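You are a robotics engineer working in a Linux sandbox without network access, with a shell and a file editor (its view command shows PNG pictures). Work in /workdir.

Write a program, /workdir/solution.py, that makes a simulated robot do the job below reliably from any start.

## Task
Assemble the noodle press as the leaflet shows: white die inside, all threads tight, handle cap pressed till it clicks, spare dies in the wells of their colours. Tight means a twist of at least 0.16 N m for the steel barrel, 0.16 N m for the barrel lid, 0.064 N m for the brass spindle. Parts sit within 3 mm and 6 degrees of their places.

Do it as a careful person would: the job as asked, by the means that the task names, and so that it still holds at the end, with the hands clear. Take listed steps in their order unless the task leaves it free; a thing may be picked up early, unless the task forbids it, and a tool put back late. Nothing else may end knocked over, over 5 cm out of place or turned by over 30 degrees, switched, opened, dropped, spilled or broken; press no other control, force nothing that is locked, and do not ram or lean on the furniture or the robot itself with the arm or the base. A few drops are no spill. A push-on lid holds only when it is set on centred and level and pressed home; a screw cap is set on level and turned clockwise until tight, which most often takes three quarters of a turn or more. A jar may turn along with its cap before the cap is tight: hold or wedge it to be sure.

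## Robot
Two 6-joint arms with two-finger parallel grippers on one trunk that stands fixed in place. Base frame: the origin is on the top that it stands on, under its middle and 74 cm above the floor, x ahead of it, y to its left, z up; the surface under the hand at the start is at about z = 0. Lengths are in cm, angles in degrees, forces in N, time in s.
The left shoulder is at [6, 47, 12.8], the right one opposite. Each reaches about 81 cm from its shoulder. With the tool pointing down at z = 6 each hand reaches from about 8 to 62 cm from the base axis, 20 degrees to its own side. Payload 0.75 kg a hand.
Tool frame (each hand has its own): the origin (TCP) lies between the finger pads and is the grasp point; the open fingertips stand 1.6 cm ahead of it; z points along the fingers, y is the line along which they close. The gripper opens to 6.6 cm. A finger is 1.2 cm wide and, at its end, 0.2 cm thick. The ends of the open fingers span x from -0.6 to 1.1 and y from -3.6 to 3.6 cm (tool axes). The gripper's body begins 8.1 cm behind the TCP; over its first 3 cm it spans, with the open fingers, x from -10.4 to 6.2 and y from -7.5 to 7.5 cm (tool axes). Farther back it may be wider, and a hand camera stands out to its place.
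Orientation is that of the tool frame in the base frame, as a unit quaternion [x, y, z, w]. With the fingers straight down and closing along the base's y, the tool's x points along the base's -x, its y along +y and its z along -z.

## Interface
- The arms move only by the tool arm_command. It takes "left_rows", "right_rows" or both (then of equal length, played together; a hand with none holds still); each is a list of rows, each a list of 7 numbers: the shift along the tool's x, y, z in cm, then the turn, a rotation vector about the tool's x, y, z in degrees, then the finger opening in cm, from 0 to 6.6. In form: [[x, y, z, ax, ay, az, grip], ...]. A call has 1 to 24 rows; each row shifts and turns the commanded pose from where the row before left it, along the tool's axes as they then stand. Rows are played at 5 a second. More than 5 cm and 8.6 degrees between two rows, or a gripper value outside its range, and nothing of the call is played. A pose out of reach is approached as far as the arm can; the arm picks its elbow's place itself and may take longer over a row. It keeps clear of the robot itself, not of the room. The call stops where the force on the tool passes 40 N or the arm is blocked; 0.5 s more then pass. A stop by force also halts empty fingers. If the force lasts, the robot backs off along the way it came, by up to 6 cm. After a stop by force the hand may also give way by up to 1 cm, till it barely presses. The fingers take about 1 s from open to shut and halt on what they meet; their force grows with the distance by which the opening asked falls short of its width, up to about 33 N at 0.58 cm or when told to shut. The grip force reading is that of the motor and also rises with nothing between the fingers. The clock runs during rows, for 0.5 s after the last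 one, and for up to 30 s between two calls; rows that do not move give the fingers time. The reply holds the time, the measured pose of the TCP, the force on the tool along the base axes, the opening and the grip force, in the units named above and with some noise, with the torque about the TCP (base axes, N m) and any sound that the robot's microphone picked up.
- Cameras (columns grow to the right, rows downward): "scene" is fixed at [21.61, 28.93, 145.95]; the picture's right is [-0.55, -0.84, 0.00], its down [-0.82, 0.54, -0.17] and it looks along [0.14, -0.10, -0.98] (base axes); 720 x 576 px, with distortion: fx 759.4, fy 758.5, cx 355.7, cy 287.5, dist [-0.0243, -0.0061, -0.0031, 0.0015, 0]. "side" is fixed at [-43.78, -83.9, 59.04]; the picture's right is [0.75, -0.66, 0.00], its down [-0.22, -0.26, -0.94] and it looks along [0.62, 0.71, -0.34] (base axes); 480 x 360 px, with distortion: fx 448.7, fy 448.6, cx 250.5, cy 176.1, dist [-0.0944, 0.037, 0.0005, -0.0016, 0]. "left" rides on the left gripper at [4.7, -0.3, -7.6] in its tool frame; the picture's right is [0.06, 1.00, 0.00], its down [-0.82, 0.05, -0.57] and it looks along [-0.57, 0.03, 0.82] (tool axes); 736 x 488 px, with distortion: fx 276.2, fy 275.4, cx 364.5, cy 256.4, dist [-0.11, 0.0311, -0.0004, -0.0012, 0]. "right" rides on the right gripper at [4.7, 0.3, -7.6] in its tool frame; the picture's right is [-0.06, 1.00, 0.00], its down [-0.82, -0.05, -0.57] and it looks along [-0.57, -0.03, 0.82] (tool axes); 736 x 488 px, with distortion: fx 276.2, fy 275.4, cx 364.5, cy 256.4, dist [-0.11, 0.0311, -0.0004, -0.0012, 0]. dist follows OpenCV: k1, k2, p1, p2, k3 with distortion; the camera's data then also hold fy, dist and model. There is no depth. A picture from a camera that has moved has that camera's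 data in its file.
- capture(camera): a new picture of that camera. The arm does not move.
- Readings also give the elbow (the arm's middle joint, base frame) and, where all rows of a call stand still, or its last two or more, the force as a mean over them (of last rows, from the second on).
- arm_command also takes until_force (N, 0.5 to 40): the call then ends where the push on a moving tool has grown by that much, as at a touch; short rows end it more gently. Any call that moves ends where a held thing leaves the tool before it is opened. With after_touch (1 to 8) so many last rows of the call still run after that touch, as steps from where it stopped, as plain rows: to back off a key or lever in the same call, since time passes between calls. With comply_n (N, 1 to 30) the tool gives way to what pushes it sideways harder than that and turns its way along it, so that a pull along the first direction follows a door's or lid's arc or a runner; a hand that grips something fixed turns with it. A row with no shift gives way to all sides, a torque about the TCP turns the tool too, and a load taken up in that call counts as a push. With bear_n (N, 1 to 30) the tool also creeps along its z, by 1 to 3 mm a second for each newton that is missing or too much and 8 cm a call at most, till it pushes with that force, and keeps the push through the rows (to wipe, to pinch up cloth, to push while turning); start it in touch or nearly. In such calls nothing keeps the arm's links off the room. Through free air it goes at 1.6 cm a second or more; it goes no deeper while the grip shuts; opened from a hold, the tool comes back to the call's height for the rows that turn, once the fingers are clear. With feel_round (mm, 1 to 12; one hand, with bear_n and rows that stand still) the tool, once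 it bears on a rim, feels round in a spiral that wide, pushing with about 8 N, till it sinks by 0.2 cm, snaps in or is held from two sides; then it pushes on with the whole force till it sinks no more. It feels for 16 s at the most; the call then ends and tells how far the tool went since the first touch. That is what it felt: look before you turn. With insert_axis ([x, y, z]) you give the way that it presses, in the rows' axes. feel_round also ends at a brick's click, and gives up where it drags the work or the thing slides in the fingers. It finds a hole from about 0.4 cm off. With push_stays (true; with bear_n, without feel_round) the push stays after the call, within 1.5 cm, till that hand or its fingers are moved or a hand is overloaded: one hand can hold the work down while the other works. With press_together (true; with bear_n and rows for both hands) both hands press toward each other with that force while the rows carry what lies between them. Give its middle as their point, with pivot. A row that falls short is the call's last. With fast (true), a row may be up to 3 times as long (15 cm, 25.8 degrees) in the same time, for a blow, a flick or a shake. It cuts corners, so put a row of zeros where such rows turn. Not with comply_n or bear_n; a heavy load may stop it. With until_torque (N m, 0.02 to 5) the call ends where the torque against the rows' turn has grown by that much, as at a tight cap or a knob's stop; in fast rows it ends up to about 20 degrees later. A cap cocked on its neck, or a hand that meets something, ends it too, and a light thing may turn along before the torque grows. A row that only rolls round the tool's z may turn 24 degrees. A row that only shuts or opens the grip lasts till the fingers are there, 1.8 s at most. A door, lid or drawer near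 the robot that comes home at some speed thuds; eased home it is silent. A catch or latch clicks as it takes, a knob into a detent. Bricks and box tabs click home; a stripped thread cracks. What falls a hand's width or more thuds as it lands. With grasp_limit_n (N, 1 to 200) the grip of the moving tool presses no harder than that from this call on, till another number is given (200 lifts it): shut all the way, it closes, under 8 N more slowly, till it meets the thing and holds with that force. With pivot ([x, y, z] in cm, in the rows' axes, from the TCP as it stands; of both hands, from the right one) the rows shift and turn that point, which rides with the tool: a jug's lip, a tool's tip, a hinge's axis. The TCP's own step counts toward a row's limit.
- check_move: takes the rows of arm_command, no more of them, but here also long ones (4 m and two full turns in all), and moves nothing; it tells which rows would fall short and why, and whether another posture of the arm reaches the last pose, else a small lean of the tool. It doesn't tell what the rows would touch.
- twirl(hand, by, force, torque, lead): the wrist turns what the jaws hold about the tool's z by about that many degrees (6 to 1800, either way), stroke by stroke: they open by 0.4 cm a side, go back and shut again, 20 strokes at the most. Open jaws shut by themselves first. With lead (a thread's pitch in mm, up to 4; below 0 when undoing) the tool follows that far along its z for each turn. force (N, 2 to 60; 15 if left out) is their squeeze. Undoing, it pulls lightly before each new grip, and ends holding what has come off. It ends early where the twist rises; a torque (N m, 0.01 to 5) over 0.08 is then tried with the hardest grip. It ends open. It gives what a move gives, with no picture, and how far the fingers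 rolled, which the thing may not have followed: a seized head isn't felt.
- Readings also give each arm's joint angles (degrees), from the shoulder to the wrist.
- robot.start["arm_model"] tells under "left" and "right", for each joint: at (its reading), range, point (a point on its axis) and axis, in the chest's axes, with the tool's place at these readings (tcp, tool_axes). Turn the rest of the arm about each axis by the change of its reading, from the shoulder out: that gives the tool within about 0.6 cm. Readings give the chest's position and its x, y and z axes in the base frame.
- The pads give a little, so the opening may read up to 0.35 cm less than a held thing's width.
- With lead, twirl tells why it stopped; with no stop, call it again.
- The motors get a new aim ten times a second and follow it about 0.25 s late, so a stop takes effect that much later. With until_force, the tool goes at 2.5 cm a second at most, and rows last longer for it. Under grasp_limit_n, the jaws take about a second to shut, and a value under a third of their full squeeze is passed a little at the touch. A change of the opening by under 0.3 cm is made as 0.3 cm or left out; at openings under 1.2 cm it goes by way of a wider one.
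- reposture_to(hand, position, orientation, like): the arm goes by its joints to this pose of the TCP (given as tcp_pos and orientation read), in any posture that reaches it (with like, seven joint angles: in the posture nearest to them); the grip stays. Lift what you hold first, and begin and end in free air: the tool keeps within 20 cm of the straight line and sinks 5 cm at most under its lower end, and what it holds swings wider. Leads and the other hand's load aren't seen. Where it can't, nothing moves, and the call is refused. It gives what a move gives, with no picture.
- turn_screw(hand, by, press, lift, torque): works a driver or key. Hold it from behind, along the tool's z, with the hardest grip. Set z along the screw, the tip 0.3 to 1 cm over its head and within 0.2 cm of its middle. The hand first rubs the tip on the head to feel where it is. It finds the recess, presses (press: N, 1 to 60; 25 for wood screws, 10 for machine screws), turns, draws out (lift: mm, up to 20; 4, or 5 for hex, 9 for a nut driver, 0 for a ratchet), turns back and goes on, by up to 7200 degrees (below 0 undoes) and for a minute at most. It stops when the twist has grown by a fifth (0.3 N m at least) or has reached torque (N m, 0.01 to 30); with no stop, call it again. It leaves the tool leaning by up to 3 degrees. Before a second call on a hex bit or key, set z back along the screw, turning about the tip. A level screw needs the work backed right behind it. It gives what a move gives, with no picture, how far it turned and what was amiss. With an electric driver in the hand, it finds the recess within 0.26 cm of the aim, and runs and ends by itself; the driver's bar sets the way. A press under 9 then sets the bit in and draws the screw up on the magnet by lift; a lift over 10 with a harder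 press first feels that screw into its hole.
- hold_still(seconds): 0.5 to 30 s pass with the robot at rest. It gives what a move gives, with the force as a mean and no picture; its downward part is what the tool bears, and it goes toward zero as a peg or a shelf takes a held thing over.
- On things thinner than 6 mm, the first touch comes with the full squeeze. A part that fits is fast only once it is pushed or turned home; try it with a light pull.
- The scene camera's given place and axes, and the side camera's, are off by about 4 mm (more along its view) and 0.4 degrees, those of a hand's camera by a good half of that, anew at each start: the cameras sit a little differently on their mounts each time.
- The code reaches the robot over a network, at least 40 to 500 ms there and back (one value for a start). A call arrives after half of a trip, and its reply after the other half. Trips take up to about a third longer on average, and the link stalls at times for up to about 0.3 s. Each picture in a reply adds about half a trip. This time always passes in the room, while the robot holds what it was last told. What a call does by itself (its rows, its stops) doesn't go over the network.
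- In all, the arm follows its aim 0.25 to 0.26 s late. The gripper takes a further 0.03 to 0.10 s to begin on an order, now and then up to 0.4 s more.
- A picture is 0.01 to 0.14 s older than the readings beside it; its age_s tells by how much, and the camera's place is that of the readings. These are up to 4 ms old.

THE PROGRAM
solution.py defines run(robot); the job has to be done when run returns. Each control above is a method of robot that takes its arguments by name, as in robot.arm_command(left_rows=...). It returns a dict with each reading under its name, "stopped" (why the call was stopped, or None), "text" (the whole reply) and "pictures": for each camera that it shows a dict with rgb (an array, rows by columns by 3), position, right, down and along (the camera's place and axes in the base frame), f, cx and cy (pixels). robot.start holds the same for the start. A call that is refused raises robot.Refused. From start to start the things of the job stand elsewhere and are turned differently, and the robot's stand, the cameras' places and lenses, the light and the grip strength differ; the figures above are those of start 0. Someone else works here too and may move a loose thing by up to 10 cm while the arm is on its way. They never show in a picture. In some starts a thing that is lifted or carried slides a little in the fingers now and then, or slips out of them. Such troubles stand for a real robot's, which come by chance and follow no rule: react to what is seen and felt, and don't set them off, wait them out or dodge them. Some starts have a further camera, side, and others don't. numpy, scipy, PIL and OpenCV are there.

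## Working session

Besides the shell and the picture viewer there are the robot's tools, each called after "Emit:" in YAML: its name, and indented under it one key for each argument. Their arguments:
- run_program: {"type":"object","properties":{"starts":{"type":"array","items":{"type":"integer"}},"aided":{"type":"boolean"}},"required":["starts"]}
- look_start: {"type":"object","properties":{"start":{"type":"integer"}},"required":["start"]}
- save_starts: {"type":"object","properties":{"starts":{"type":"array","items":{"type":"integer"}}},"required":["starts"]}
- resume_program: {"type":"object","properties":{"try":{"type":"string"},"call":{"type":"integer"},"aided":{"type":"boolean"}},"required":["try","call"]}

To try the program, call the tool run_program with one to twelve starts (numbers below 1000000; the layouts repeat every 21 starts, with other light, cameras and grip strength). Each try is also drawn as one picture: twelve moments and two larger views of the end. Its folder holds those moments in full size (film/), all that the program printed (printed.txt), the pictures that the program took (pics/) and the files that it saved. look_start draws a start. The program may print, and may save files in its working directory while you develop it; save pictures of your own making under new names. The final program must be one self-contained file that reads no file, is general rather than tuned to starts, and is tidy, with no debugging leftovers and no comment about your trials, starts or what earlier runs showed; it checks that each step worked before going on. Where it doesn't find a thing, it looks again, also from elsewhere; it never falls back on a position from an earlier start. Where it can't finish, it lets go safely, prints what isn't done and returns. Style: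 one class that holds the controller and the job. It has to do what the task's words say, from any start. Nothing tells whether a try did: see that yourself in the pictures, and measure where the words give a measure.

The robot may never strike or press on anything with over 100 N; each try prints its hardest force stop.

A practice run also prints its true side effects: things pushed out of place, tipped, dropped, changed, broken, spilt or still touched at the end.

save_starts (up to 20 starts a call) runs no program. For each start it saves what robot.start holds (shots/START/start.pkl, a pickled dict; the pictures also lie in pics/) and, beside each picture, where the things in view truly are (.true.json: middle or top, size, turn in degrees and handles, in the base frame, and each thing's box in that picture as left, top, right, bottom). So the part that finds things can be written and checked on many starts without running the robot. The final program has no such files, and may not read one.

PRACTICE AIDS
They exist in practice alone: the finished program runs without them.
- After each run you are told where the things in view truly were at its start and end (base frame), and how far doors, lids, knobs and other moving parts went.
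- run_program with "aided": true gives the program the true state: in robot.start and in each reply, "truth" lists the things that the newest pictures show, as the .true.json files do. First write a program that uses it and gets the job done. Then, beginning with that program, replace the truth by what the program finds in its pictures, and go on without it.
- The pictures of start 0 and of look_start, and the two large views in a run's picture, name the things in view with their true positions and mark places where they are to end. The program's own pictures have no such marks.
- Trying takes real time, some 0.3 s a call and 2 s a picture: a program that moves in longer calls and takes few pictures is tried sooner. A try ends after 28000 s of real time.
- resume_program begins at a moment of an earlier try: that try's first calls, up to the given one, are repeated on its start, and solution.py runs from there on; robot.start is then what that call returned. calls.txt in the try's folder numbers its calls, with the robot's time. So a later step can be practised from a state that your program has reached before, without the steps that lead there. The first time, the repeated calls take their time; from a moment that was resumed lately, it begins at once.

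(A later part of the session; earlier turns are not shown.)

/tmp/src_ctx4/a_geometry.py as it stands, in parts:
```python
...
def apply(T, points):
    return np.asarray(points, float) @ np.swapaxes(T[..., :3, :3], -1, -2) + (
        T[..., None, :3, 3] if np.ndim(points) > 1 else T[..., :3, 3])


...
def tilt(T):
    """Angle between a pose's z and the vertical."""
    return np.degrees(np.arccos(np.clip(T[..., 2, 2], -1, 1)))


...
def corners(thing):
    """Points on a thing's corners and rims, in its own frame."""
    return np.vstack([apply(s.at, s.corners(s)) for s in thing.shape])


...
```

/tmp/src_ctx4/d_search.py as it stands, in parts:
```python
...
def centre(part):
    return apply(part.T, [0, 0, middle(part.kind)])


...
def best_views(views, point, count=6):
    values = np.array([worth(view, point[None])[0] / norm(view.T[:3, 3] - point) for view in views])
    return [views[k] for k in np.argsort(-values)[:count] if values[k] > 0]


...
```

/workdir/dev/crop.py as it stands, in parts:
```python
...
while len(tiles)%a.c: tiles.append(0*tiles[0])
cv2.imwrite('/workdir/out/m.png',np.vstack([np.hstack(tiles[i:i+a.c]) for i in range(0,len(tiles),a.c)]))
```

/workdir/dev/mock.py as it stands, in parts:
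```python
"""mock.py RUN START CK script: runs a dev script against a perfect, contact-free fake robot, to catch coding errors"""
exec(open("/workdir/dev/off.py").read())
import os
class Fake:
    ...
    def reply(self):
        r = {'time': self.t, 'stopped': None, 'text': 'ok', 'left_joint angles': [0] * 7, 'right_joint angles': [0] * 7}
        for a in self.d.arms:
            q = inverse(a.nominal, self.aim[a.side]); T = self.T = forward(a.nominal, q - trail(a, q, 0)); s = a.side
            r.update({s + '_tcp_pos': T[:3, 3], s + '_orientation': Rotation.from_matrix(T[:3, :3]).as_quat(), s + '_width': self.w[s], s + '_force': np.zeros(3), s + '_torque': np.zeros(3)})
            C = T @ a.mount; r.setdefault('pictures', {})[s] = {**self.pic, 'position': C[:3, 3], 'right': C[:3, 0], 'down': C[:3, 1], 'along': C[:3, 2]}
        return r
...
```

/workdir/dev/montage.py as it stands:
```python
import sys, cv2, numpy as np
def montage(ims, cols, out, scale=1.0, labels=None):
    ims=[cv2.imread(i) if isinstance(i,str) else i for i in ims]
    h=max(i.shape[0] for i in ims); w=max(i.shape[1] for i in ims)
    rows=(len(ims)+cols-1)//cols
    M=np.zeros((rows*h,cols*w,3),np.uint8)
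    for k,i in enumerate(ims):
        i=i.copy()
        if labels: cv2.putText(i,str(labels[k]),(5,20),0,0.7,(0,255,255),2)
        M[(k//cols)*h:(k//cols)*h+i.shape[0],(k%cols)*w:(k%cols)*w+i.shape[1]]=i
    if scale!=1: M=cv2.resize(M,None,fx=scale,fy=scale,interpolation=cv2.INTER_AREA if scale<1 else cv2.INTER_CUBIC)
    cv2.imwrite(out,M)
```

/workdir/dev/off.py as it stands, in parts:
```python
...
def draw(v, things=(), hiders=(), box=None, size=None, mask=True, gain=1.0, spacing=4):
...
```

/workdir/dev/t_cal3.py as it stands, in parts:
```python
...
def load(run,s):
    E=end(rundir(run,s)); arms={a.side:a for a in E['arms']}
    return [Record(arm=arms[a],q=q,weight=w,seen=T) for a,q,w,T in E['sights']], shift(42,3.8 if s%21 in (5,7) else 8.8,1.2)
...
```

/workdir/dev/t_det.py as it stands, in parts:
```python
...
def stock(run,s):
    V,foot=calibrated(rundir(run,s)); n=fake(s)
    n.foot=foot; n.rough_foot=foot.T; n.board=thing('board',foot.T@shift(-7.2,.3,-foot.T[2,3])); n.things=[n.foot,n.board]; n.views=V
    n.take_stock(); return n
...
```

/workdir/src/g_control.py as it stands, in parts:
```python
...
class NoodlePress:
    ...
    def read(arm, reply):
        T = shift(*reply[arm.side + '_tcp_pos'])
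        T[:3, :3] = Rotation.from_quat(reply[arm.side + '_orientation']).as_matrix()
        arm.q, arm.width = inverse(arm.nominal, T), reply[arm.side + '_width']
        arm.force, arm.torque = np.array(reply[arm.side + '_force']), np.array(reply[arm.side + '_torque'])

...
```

```bash
cd /workdir && grep -v "view" runs/021_start9/log.txt | cut -c1-220 | head -120
```

```text
[849 1796s] truth brass spindle [42.1, 8.8, 17.9] -135.00 0
[849 1796s] truth press bridge [42.1, 8.8, 9.3] 89.00 0
[855 1808s] hex [0.67 0.57 0.56 0.54 0.62 0.67 0.69 0.69 0.68 0.68]
[855 1808s] hex 6 [-0.   -0.07 -0.09 -0.02  0.06  7.48]
[855 1808s] CHECKPOINT hex
[855 1808s] direct handle inf
[855 1808s] relay 0.53 ('right', array([24. , -6. ,  1.2]))
[858 1817s] take handle right lean 0.49 0.80 203 [ 0.02 -0.   -0.04 -0.45  0.02 -0.03]
[863 1825s] grip handle 0.04 [ 0.03  0.05  0.01 -0.09  0.21 -0.42]
[866 1832s] load 0.74 270 [ 0.02 -0.04 -0.06  0.23 -0.6  -0.13]
[869 1836s] over [-0.01 -0.02  0.58 -0.14 -0.05  0.08] lean 0.84
[870 1838s] sink 0.28 [0.01 0.04 0.23 0.01 0.12 0.06] [ 0.  -0.5 -0.4]
[871 1839s] sink -0.02 [-0.1   0.04 -0.03  0.16  0.11  0.03] [-0.8 -2.9 -0.1]
[872 1841s] sink -0.32 [-0.06  0.02 -0.06  0.08  0.04 -0.14] [-0.4  0.1  4.7]
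[873 1843s] sink -0.62 [-0.06  0.02 -0.06  0.07 -0.12 -0.15] [-1.2 -4.6  5.3]
[880 1858s] take handle left lean 15.00 0.78 192 [ 0.03 -0.02 -0.08  0.16 -0.21 -0.54]
[883 1865s] grip handle 0.04 [ 0.08 -0.06 -0.   -0.09  0.13  0.2 ]
[884 1867s] CHECKPOINT handle_held
[886 1873s] load 0.75 270 [-0.1   0.06 -0.03  0.19  0.24  0.02]
[886 1873s] carrier bridge 0.68 291 [ 0.03 -0.07 -0.   -0.05  0.01 -0.95]
[888 1876s] over [ 0.01 -0.04  2.17 -0.16  0.14 -0.02] lean 15.11
[889 1877s] sink 1.87 [ 0.1   0.01  1.88 -0.03 -0.04 -0.02] [ 1.6 -1.1  0.5]
[890 1879s] sink 1.57 [ 0.02  0.01  1.45  0.01  0.12 -0.19] [-2.8  1.  -1.9]
[891 1880s] sink 1.27 [ 0.07 -0.02  1.24 -0.08  0.05 -0.21] [ 2.2 -3.1  1.9]
[892 1882s] sink 0.97 [ 0.03  0.02  1.04  0.06 -0.13 -0.2 ] [-1.   0.7 -1.2]
[893 1883s] sink 0.67 [ 0.05  0.02  0.83  0.14 -0.07 -0.11] [ 0.  -0.2  0.2]
[894 1885s] sink 0.37 [ 0.02 -0.01  0.39 -0.   -0.05 -0.3 ] [-1.4 -0.2 -1.9]
[895 1886s] sink 0.07 [ 0.02  0.03  0.07  0.19 -0.16  0.04] [-0.4 -0.8 -2. ]
[896 1888s] sink -0.23 [ 0.05  0.05  0.05  0.23 -0.41  0.04] [ 2.8 -2.2  6.7]
[897 1890s] sink -0.53 [ 0.09  0.05  0.04  0.27 -0.67  0.12] [1.3 0.  5.8]
[897 1890s] in 0.04
[901 1895s] truth cross handle [42.1, 8.8, 19.5] -77.00 0
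[901 1895s] CHECKPOINT s9
[901 1895s] direct cap inf
[901 1895s] relay 0.44 ('right', array([24. ,  0. ,  1.2]))
[904 1904s] take cap right lean 0.90 0.74 59 [ 0.03  0.01 -0.04  0.01  0.04  0.  ]
[908 1911s] grip cap -0.13 [-0.01 -0.03 -0.06 -0.09 -0.1   0.33]
[911 1917s] load 0.81 66 [-0.06 -0.04  0.01 -0.12  0.68 -0.15]
[912 1919s] over [ 0.05  0.02  0.65 -0.04 -0.17 -0.09] lean 0.79
[913 1920s] sink 0.35 [-0.02  0.03  0.43 -0.06 -0.01 -0.02] [0.1 0.6 1.1]
[914 1922s] sink 0.05 [ 0.01  0.03  0.12 -0.07 -0.01  0.11] [ 0.   0.4 -0.9]
[915 1923s] sink -0.25 [ 0.06  0.   -0.06 -0.06 -0.18  0.09] [ 1.1  1.4 -0.3]
[916 1925s] sink -0.55 [ 0.08  0.01 -0.07  0.03 -0.25  0.09] [-0.6 -0.6 -0.1]
[922 1941s] take cap left lean 15.00 0.70 47 [-0.01 -0.07 -0.01  0.03 -0.09  0.  ]
[925 1947s] grip cap -0.13 [ 0.05  0.01  0.02  0.11  0.12 -0.01]
[926 1949s] CHECKPOINT cap_held
[929 1960s] load 0.85 69 [ 0.04  0.07  0.08 -0.1   0.25  0.24]
[929 1960s] carrier bridge 0.73 316 [-0.03 -0.01  0.01 -0.04  0.06  0.18]
[936 1970s] over [ 0.04 -0.    1.1   0.18 -0.05 -0.11] lean 14.86
[937 1971s] sink 0.80 [-0.02  0.01  1.07  0.23  0.18  0.  ] [ 1.9 -1.7  2. ]
[938 1973s] sink 0.50 [ 0.03  0.04  0.58  0.2   0.07 -0.13] [-2.3  1.2 -2.4]
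[939 1975s] sink 0.20 [-0.01  0.08  0.2  -0.01  0.11  0.01] [ 2.6 -4.9  3.6]
[940 1976s] sink -0.10 [ 0.02  0.08  0.18  0.18  0.08 -0.25] [ 1.3 -3.6  2.5]
[941 1978s] sink -0.40 [ 0.05  0.05  0.2   0.71  0.37 -0.09] [ 0.9 -3.2  3.9]
[942 1978s] truth handle cap [42.1, 8.9, 21.0] -22.00 1
[942 1978s] CHECKPOINT cap_on
[943 1980s] push 6 [ 0.18  0.06  0.12  1.15 -0.3  -0.4 ] [ 1.6 -1.7 13.9] 1.87 t_elbow: [-0.59, -48.89, 42.6] / left joints allow a turn about the tool's z of: [50.0, -290.0] / chest position: [-0.0, -0.0, 12.79] / chest
[944 1980s] truth handle cap [41.9, 8.8, 21.0] -22.00 1
[945 1982s] arm_command None | heard: snap {'heard': 'snap'}
[945 1982s] push 12 [ 0.6   0.04  0.02  1.56 -2.12 -0.48] [ 0.8  1.9 18.6] 1.87  ['stopped', 'text', 'time', 'chest position', 'chest axes', 'heard', 'truth', 'pictures']
[946 1982s] truth handle cap [41.6, 8.8, 20.9] -22.00 2
[947 1985s] push 18 [ 1.38 -0.02 -0.2   2.17 -4.79 -0.71] [ 1.1  1.9 24.3] 1.87  ['stopped', 'text', 'time', 'chest position', 'chest axes', 'truth', 'pictures']
[948 1985s] truth handle cap [40.8, 8.7, 20.9] -19.00 5
[949 1987s] push 24 [ 2.57 -0.17 -0.65  2.14 -8.29 -1.21] [ 0.5  2.3 28.8] 1.87  ['stopped', 'text', 'time', 'chest position', 'chest axes', 'truth', 'pictures']
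[950 1987s] truth handle cap [39.7, 8.6, 20.8] -18.00 9
[951 1989s] push 30 [  3.43  -0.37  -0.71   2.12 -10.5   -1.46] [-0.1  0.7 38. ] 1.87  ['stopped', 'text', 'time', 'chest position', 'chest axes', 'truth', 'pictures']
[952 1989s] truth handle cap [38.9, 8.5, 20.7] -18.00 11
[956 1994s] truth handle cap [38.9, 8.7, 20.8] -17.00 11
[956 1994s] CHECKPOINT s10
[956 1994s] direct red die 0.00
[958 1999s] take red die left lean 0.69 0.84 91 [ 0.03  0.02 -0.02 -0.05 -0.89 -0.17]
[961 2006s] grip red die -0.20 [-0.15  0.02 -0.24  0.   -0.4  -0.04]
[964 2013s] load 0.83 107 [-0.03  0.06  0.    0.19 -0.45  0.38]
[964 2013s] carrier foot 0.74 435 [ 0.07  0.    0.01  0.11  0.09 -0.26]
[965 2015s] over [-0.04  0.01  0.83 -0.21  0.16 -0.17] lean 0.20
[966 2017s] sink 0.53 [-0.07  0.07  0.63  0.13  0.1  -0.07] [ 1.6 -0.4  0.4]
[967 2019s] sink 0.23 [-0.06  0.05  0.36  0.13  0.1  -0.08] [ 1.3 -1.7  0.6]
[968 2021s] sink -0.07 [ 0.02  0.02 -0.03  0.11 -0.02 -0.08] [ 0.5 -0.7 -2.1]
[969 2022s] sink -0.37 [-0.02  0.05 -0.12  0.38  0.17 -0.09] [-1.   0.3  1.5]
[970 2024s] sink -0.67 [-0.04  0.08 -0.13  0.39  0.29 -0.09] [-0.9 -0.5  7.8]
[970 2024s] in -0.13
[974 2029s] truth red noodle die [33.4, 15.5, 3.4] -154.00 0
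[974 2029s] direct green die 0.50
[978 2041s] take green die right lean 14.68 0.88 57 [-0.02  0.01 -0.05  0.11  0.05  0.  ]
[981 2047s] grip green die -0.17 [-0.05 -0.04 -0.08 -0.09 -0.12  0.12]
[985 2058s] load 0.82 62 [ 0.03 -0.04 -0.07  0.27  0.23 -0.08]
[985 2058s] carrier foot 0.69 521 [ 0.   -0.08  0.02 -0.03  0.03 -0.23]
[989 2064s] over [ 0.   -0.01  0.67  0.24 -0.28  0.  ] lean 14.65
[990 2066s] sink 0.37 [ 0.13 -0.04  0.11 -0.04 -0.17  0.28] [2.2 5.9 1.2]
[991 2067s] sink 0.07 [ 0.12 -0.06 -0.08 -0.14 -0.03  0.03] [1.9 6.8 4.3]
[992 2068s] sink -0.23 [ 0.07 -0.07 -0.09 -0.11  0.08  0.03] [0.  2.5 1.7]
[993 2070s] sink -0.53 [ 0.02 -0.09  0.08 -0.18  0.22  0.16] [-1.7 -5.2 -0.6]
[993 2070s] in 0.08
[997 2075s] truth green noodle die [33.4, 8.8, 3.4] -113.00 0
[997 2075s] direct yellow die 0.29
[1001 2089s] take yellow die right lean 14.76 0.88 57 [ 0.04  0.04 -0.04  0.18  0.03  0.01]
[1004 2096s] grip yellow die -0.17 [-0.02  0.04 -0.26 -0.21  0.06  0.14]
[1009 2110s] load 0.85 61 [ 0.09 -0.04 -0.25  0.21 -0.51 -0.12]
[1009 2110s] carrier foot 0.79 484 [-0.    0.01 -0.03  0.01 -0.03  0.03]
[1014 2118s] over [-0.02  0.01  0.71 -0.02  0.1  -0.26] lean 15.57
[1015 2120s] sink 0.41 [-0.   -0.05  0.59 -0.11  0.02  0.1 ] [ 0.5  1.5 -0.2]
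[1016 2122s] sink 0.11 [ 0.03 -0.03  0.26 -0.   -0.01 -0.07] [-1.1 -1.9 -1.5]
[1017 2124s] sink -0.19 [ 0.07 -0.09  0.09 -0.1  -0.08  0.18] [-0.7  0.5 -0.7]
[1018 2126s] sink -0.49 [ 0.03 -0.08 -0.1  -0.17  0.17  0.15] [-0.1  0.6  1.8]
[1019 2129s] sink -0.70 [ 0.01 -0.09 -0.11 -0.37  0.43  0.04] [-0.3 -1.   2. ]
[1019 2129s] in -0.11
[1023 2133s] truth yellow noodle die [33.4, 2.2, 3.4] 89.00 0
```

```bash
cd /workdir
cat dev/t_plan.py dev/truth.py; python3 - <<'E'
import json,glob
for s in (0,18,1):
    for f in glob.glob('/workdir/shots/%d/pics/*scene.true.json'%s):
        j=json.load(open(f)); T=j['things'] if isinstance(j,dict) else j
        for t in T:
            if 'cross' in t['name']: print(s,t)
E
```

```text
from off import *
def show(p): return 'none' if not np.isfinite(p.cost) else '%s c%.2f g%d lean %d->%d at %s'%(p.arm.side,p.cost,[g is p.grip for g in GRIPS[p.kind]].index(True),tilt(p.start@p.grip.T@DOWN),tilt(p.goal@p.grip.T@DOWN),p.goal[:3,3].round(0))
for s in map(int,sys.argv[3:]):
    d=restored(int(sys.argv[1]),s,sys.argv[2]); print('start',s)
    for part,place,depth in d.steps():
        goal=d.foot.T@place; t=time.time(); out=part.name
        p=d.direct(part,part.T,goal,depth+1.2,d.arms); p.kind=part.kind; out+=' direct '+show(p)
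        if p.cost>2.5:
            p=d.relay(part,goal,depth+1.2); p.kind=part.kind; out+=' | relay '+show(p)
            if np.isfinite(p.cost):
                p=d.direct(part,p.goal,goal,depth+1.2,d.arms); p.kind=part.kind; out+=' | '+show(p)
        print(out,'%.1fs'%(time.time()-t)); part.T=goal
import json, glob
def things(s):
    out=[]
    for c in ['scene','left','right','side']:
        try: t=json.load(open(f'/workdir/shots/{s}/pics/000_{c}.true.json'))['things']
        except FileNotFoundError: continue
        for x in t:
            if not any(o['name']==x['name'] and o['centre']==x['centre'] for o in out): out.append(x)
    return out
0 {'name': 'cross handle', 'centre': [53.0, -17.9, 1.4], 'size': [11.6, 2.7, 1.2], 'yaw': -34.0, 'tilt': 45, 'foot_top_z': [-0.8, 3.6], 'box': [463, 127, 476, 158]}
18 {'name': 'cross handle', 'centre': [52.7, -21.4, 1.4], 'size': [11.6, 2.7, 1.2], 'yaw': 124.0, 'tilt': 45, 'foot_top_z': [-0.8, 3.6], 'box': [495, 395, 553, 424]}
1 {'name': 'cross handle', 'centre': [53.2, -14.7, 1.3], 'size': [11.6, 2.7, 1.2], 'yaw': 65.0, 'tilt': 90, 'foot_top_z': [-0.7, 3.4], 'box': [491, 219, 530, 248]}
```

```bash
cd /workdir && cat dev/t_det.py; ls runs/009_start0 | head
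```

```text
from off import *; from truth import things as truth
def calibrated(d,tags=('cal','survey')):
    E=end(d); arms={a.side:a for a in E['arms']}; V=[v for v in allobs(d) if v.o.tag in tags]
    for v in V: v.T=NoodlePress.camera(arms[v.o.side],v.q)
    return V,thing('foot',E['foot'])
def fake(s):
    S=pickle.load(open(f'/workdir/shots/{s%21}/start.pkl','rb'))
    return NoodlePress(Record(start=S,capture=lambda camera:S))
def stock(run,s):
    V,foot=calibrated(rundir(run,s)); n=fake(s)
    n.foot=foot; n.rough_foot=foot.T; n.board=thing('board',foot.T@shift(-7.2,.3,-foot.T[2,3])); n.things=[n.foot,n.board]; n.views=V
    n.take_stock(); return n
if __name__=='__main__':
  for s in map(int,sys.argv[2:]):
    t=time.time(); n=stock(int(sys.argv[1]),s); TR=truth(s%21)+truth(s%21+21 if s%21<19 else s%21); out=[]
    for p in n.things[2:]:
        if p.T is None: out.append(p.name+' MISSING'); continue
        c=centre(p)
        if p.kind=='holder': out.append('holder %s'%c.round(1)); continue
        near=min([x for x in TR if x['name'].split()[-1]==p.kind and (p.kind!='die' or p.tint in x['name'])],key=lambda x:norm(c[:2]-x['centre'][:2]))
        e=norm(c-near['centre']); bad=e>0.6 or abs(tilt(p.T)-near['tilt'])>6
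        out.append('%s %.2f'%(p.name,p.score)+(' BAD %s t%d/%d'%((c-near['centre']).round(1),tilt(p.T),near['tilt']) if bad else ''))
    print(s,'%.0fs'%(time.time()-t),step_of(n.board.T),'; '.join(out))
calls.txt
film
film.png
log.txt
obs
pics
printed.txt
solution.py
```

```bash
cd /workdir/dev && cat > /tmp/t.py <<'E'
exec(open('/workdir/dev/off.py').read())
exec(open('/workdir/dev/t_det.py').read().split("if __name__")[0].replace('from off import *; ',''))
tiles=[]
for s in (0,1):
    t=time.time(); n=stock(9,s); print(s,'%.0fs'%(time.time()-t),[(p.name,round(p.score,2)) for p in n.parts])
    h=[p for p in n.parts if p.kind=='handle'][0]; print(centre(h),'rod',h.T[:3,0],'z',h.T[:3,2],tilt(h.T), np.sort(apply(h.T,corners(h))[:,2])[:3])
    for v in best_views(n.views,centre(h),3): tiles.append(draw(v,[h],size=400,mask=False,spacing=6))
cv2.imwrite('/workdir/out/m.png',np.vstack([np.hstack(tiles[:3]),np.hstack(tiles[3:6])]))
E
python3 /tmp/t.py
```

```text
Traceback (most recent call last):
  File "/tmp/t.py", line 5, in <module>
    t=time.time(); n=stock(9,s); print(s,'%.0fs'%(time.time()-t),[(p.name,round(p.score,2)) for p in n.parts])
                     ~~~~~^^^^^
  File "<string>", line 10, in stock
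  File "<string>", line 4, in calibrated
  File "<string>", line 1039, in camera
  File "<string>", line 710, in forward
  File "<string>", line 704, in links
AttributeError: 'types.SimpleNamespace' object has no attribute 'root'
```

View /workdir/out/m.png

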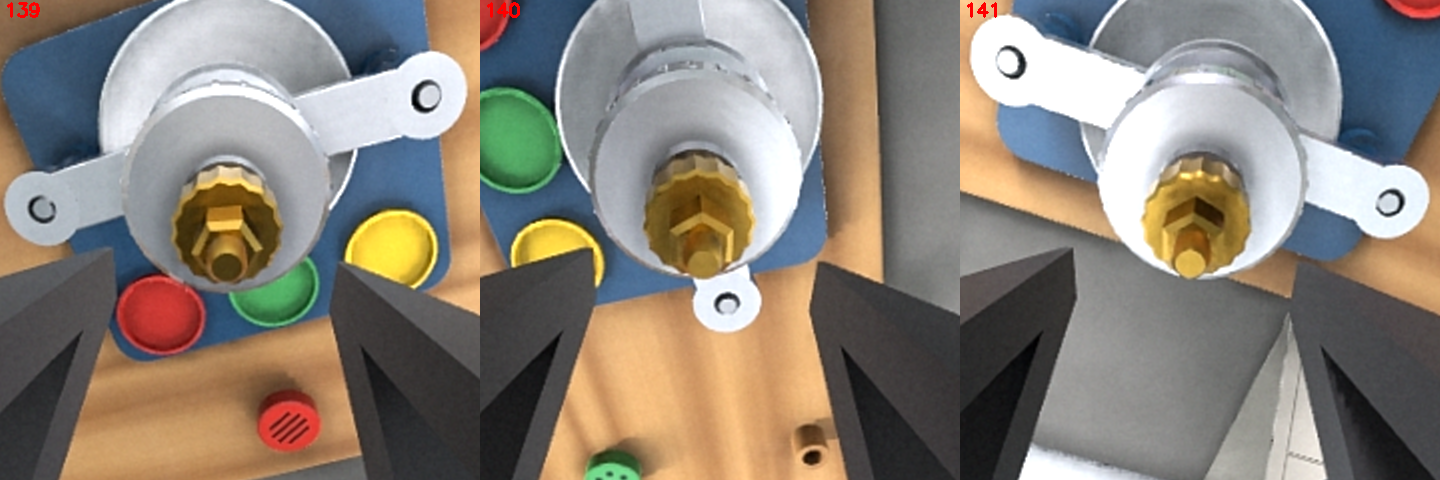

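```bash
cd /workdir/dev && sed -i "s/^    for v in V: v.T=NoodlePress.camera/    for a in arms.values(): a.root=getattr(a,'root',shift(*a.shoulder))\n    for v in V: v.T=NoodlePress.camera/" t_det.py && python3 /tmp/t.py
```

```text
0 20s [('bowl', np.float64(0.81)), ('bridge', np.float64(0.79)), ('barrel', np.float64(0.78)), ('lid', np.float64(0.76)), ('white die', np.float64(0.85)), ('red die', np.float64(0.8)), ('green die', np.float64(0.79)), ('yellow die', np.float64(0.81)), ('piston', np.float64(0.78)), ('handle', np.float64(0.71)), ('cap', np.float64(0.73)), ('spindle', np.float64(0.65)), ('holder', np.float64(0.79)), ('holder', np.float64(0.73)), ('holder', np.float64(0.76)), ('pillar', np.float64(0.69)), ('pillar', np.float64(0.57))]
[ 52.8  -17.81   1.52] rod [-0.82  0.55  0.14] z [0.48 0.53 0.7 ] 45.517888106167966 [0.17 0.23 0.32]
1 22s [('bowl', np.float64(0.69)), ('bridge', np.float64(0.76)), ('barrel', np.float64(0.67)), ('lid', np.float64(0.76)), ('white die', np.float64(0.87)), ('red die', np.float64(0.79)), ('green die', np.float64(0.75)), ('yellow die', np.float64(0.83)), ('piston', np.float64(0.68)), ('handle', np.float64(0.69)), ('cap', np.float64(0.79)), ('spindle', np.float64(0.49)), ('holder', np.float64(0.72)), ('holder', np.float64(0.7)), ('holder', 0.42), ('pillar', np.float64(0.47)), ('pillar', np.float64(0.44))]
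[ 53.18 -14.49   1.41] rod [ 0.41  0.9  -0.13] z [-0.91  0.41  0.03] 88.53203578158211 [0.13 0.16 0.19]
```

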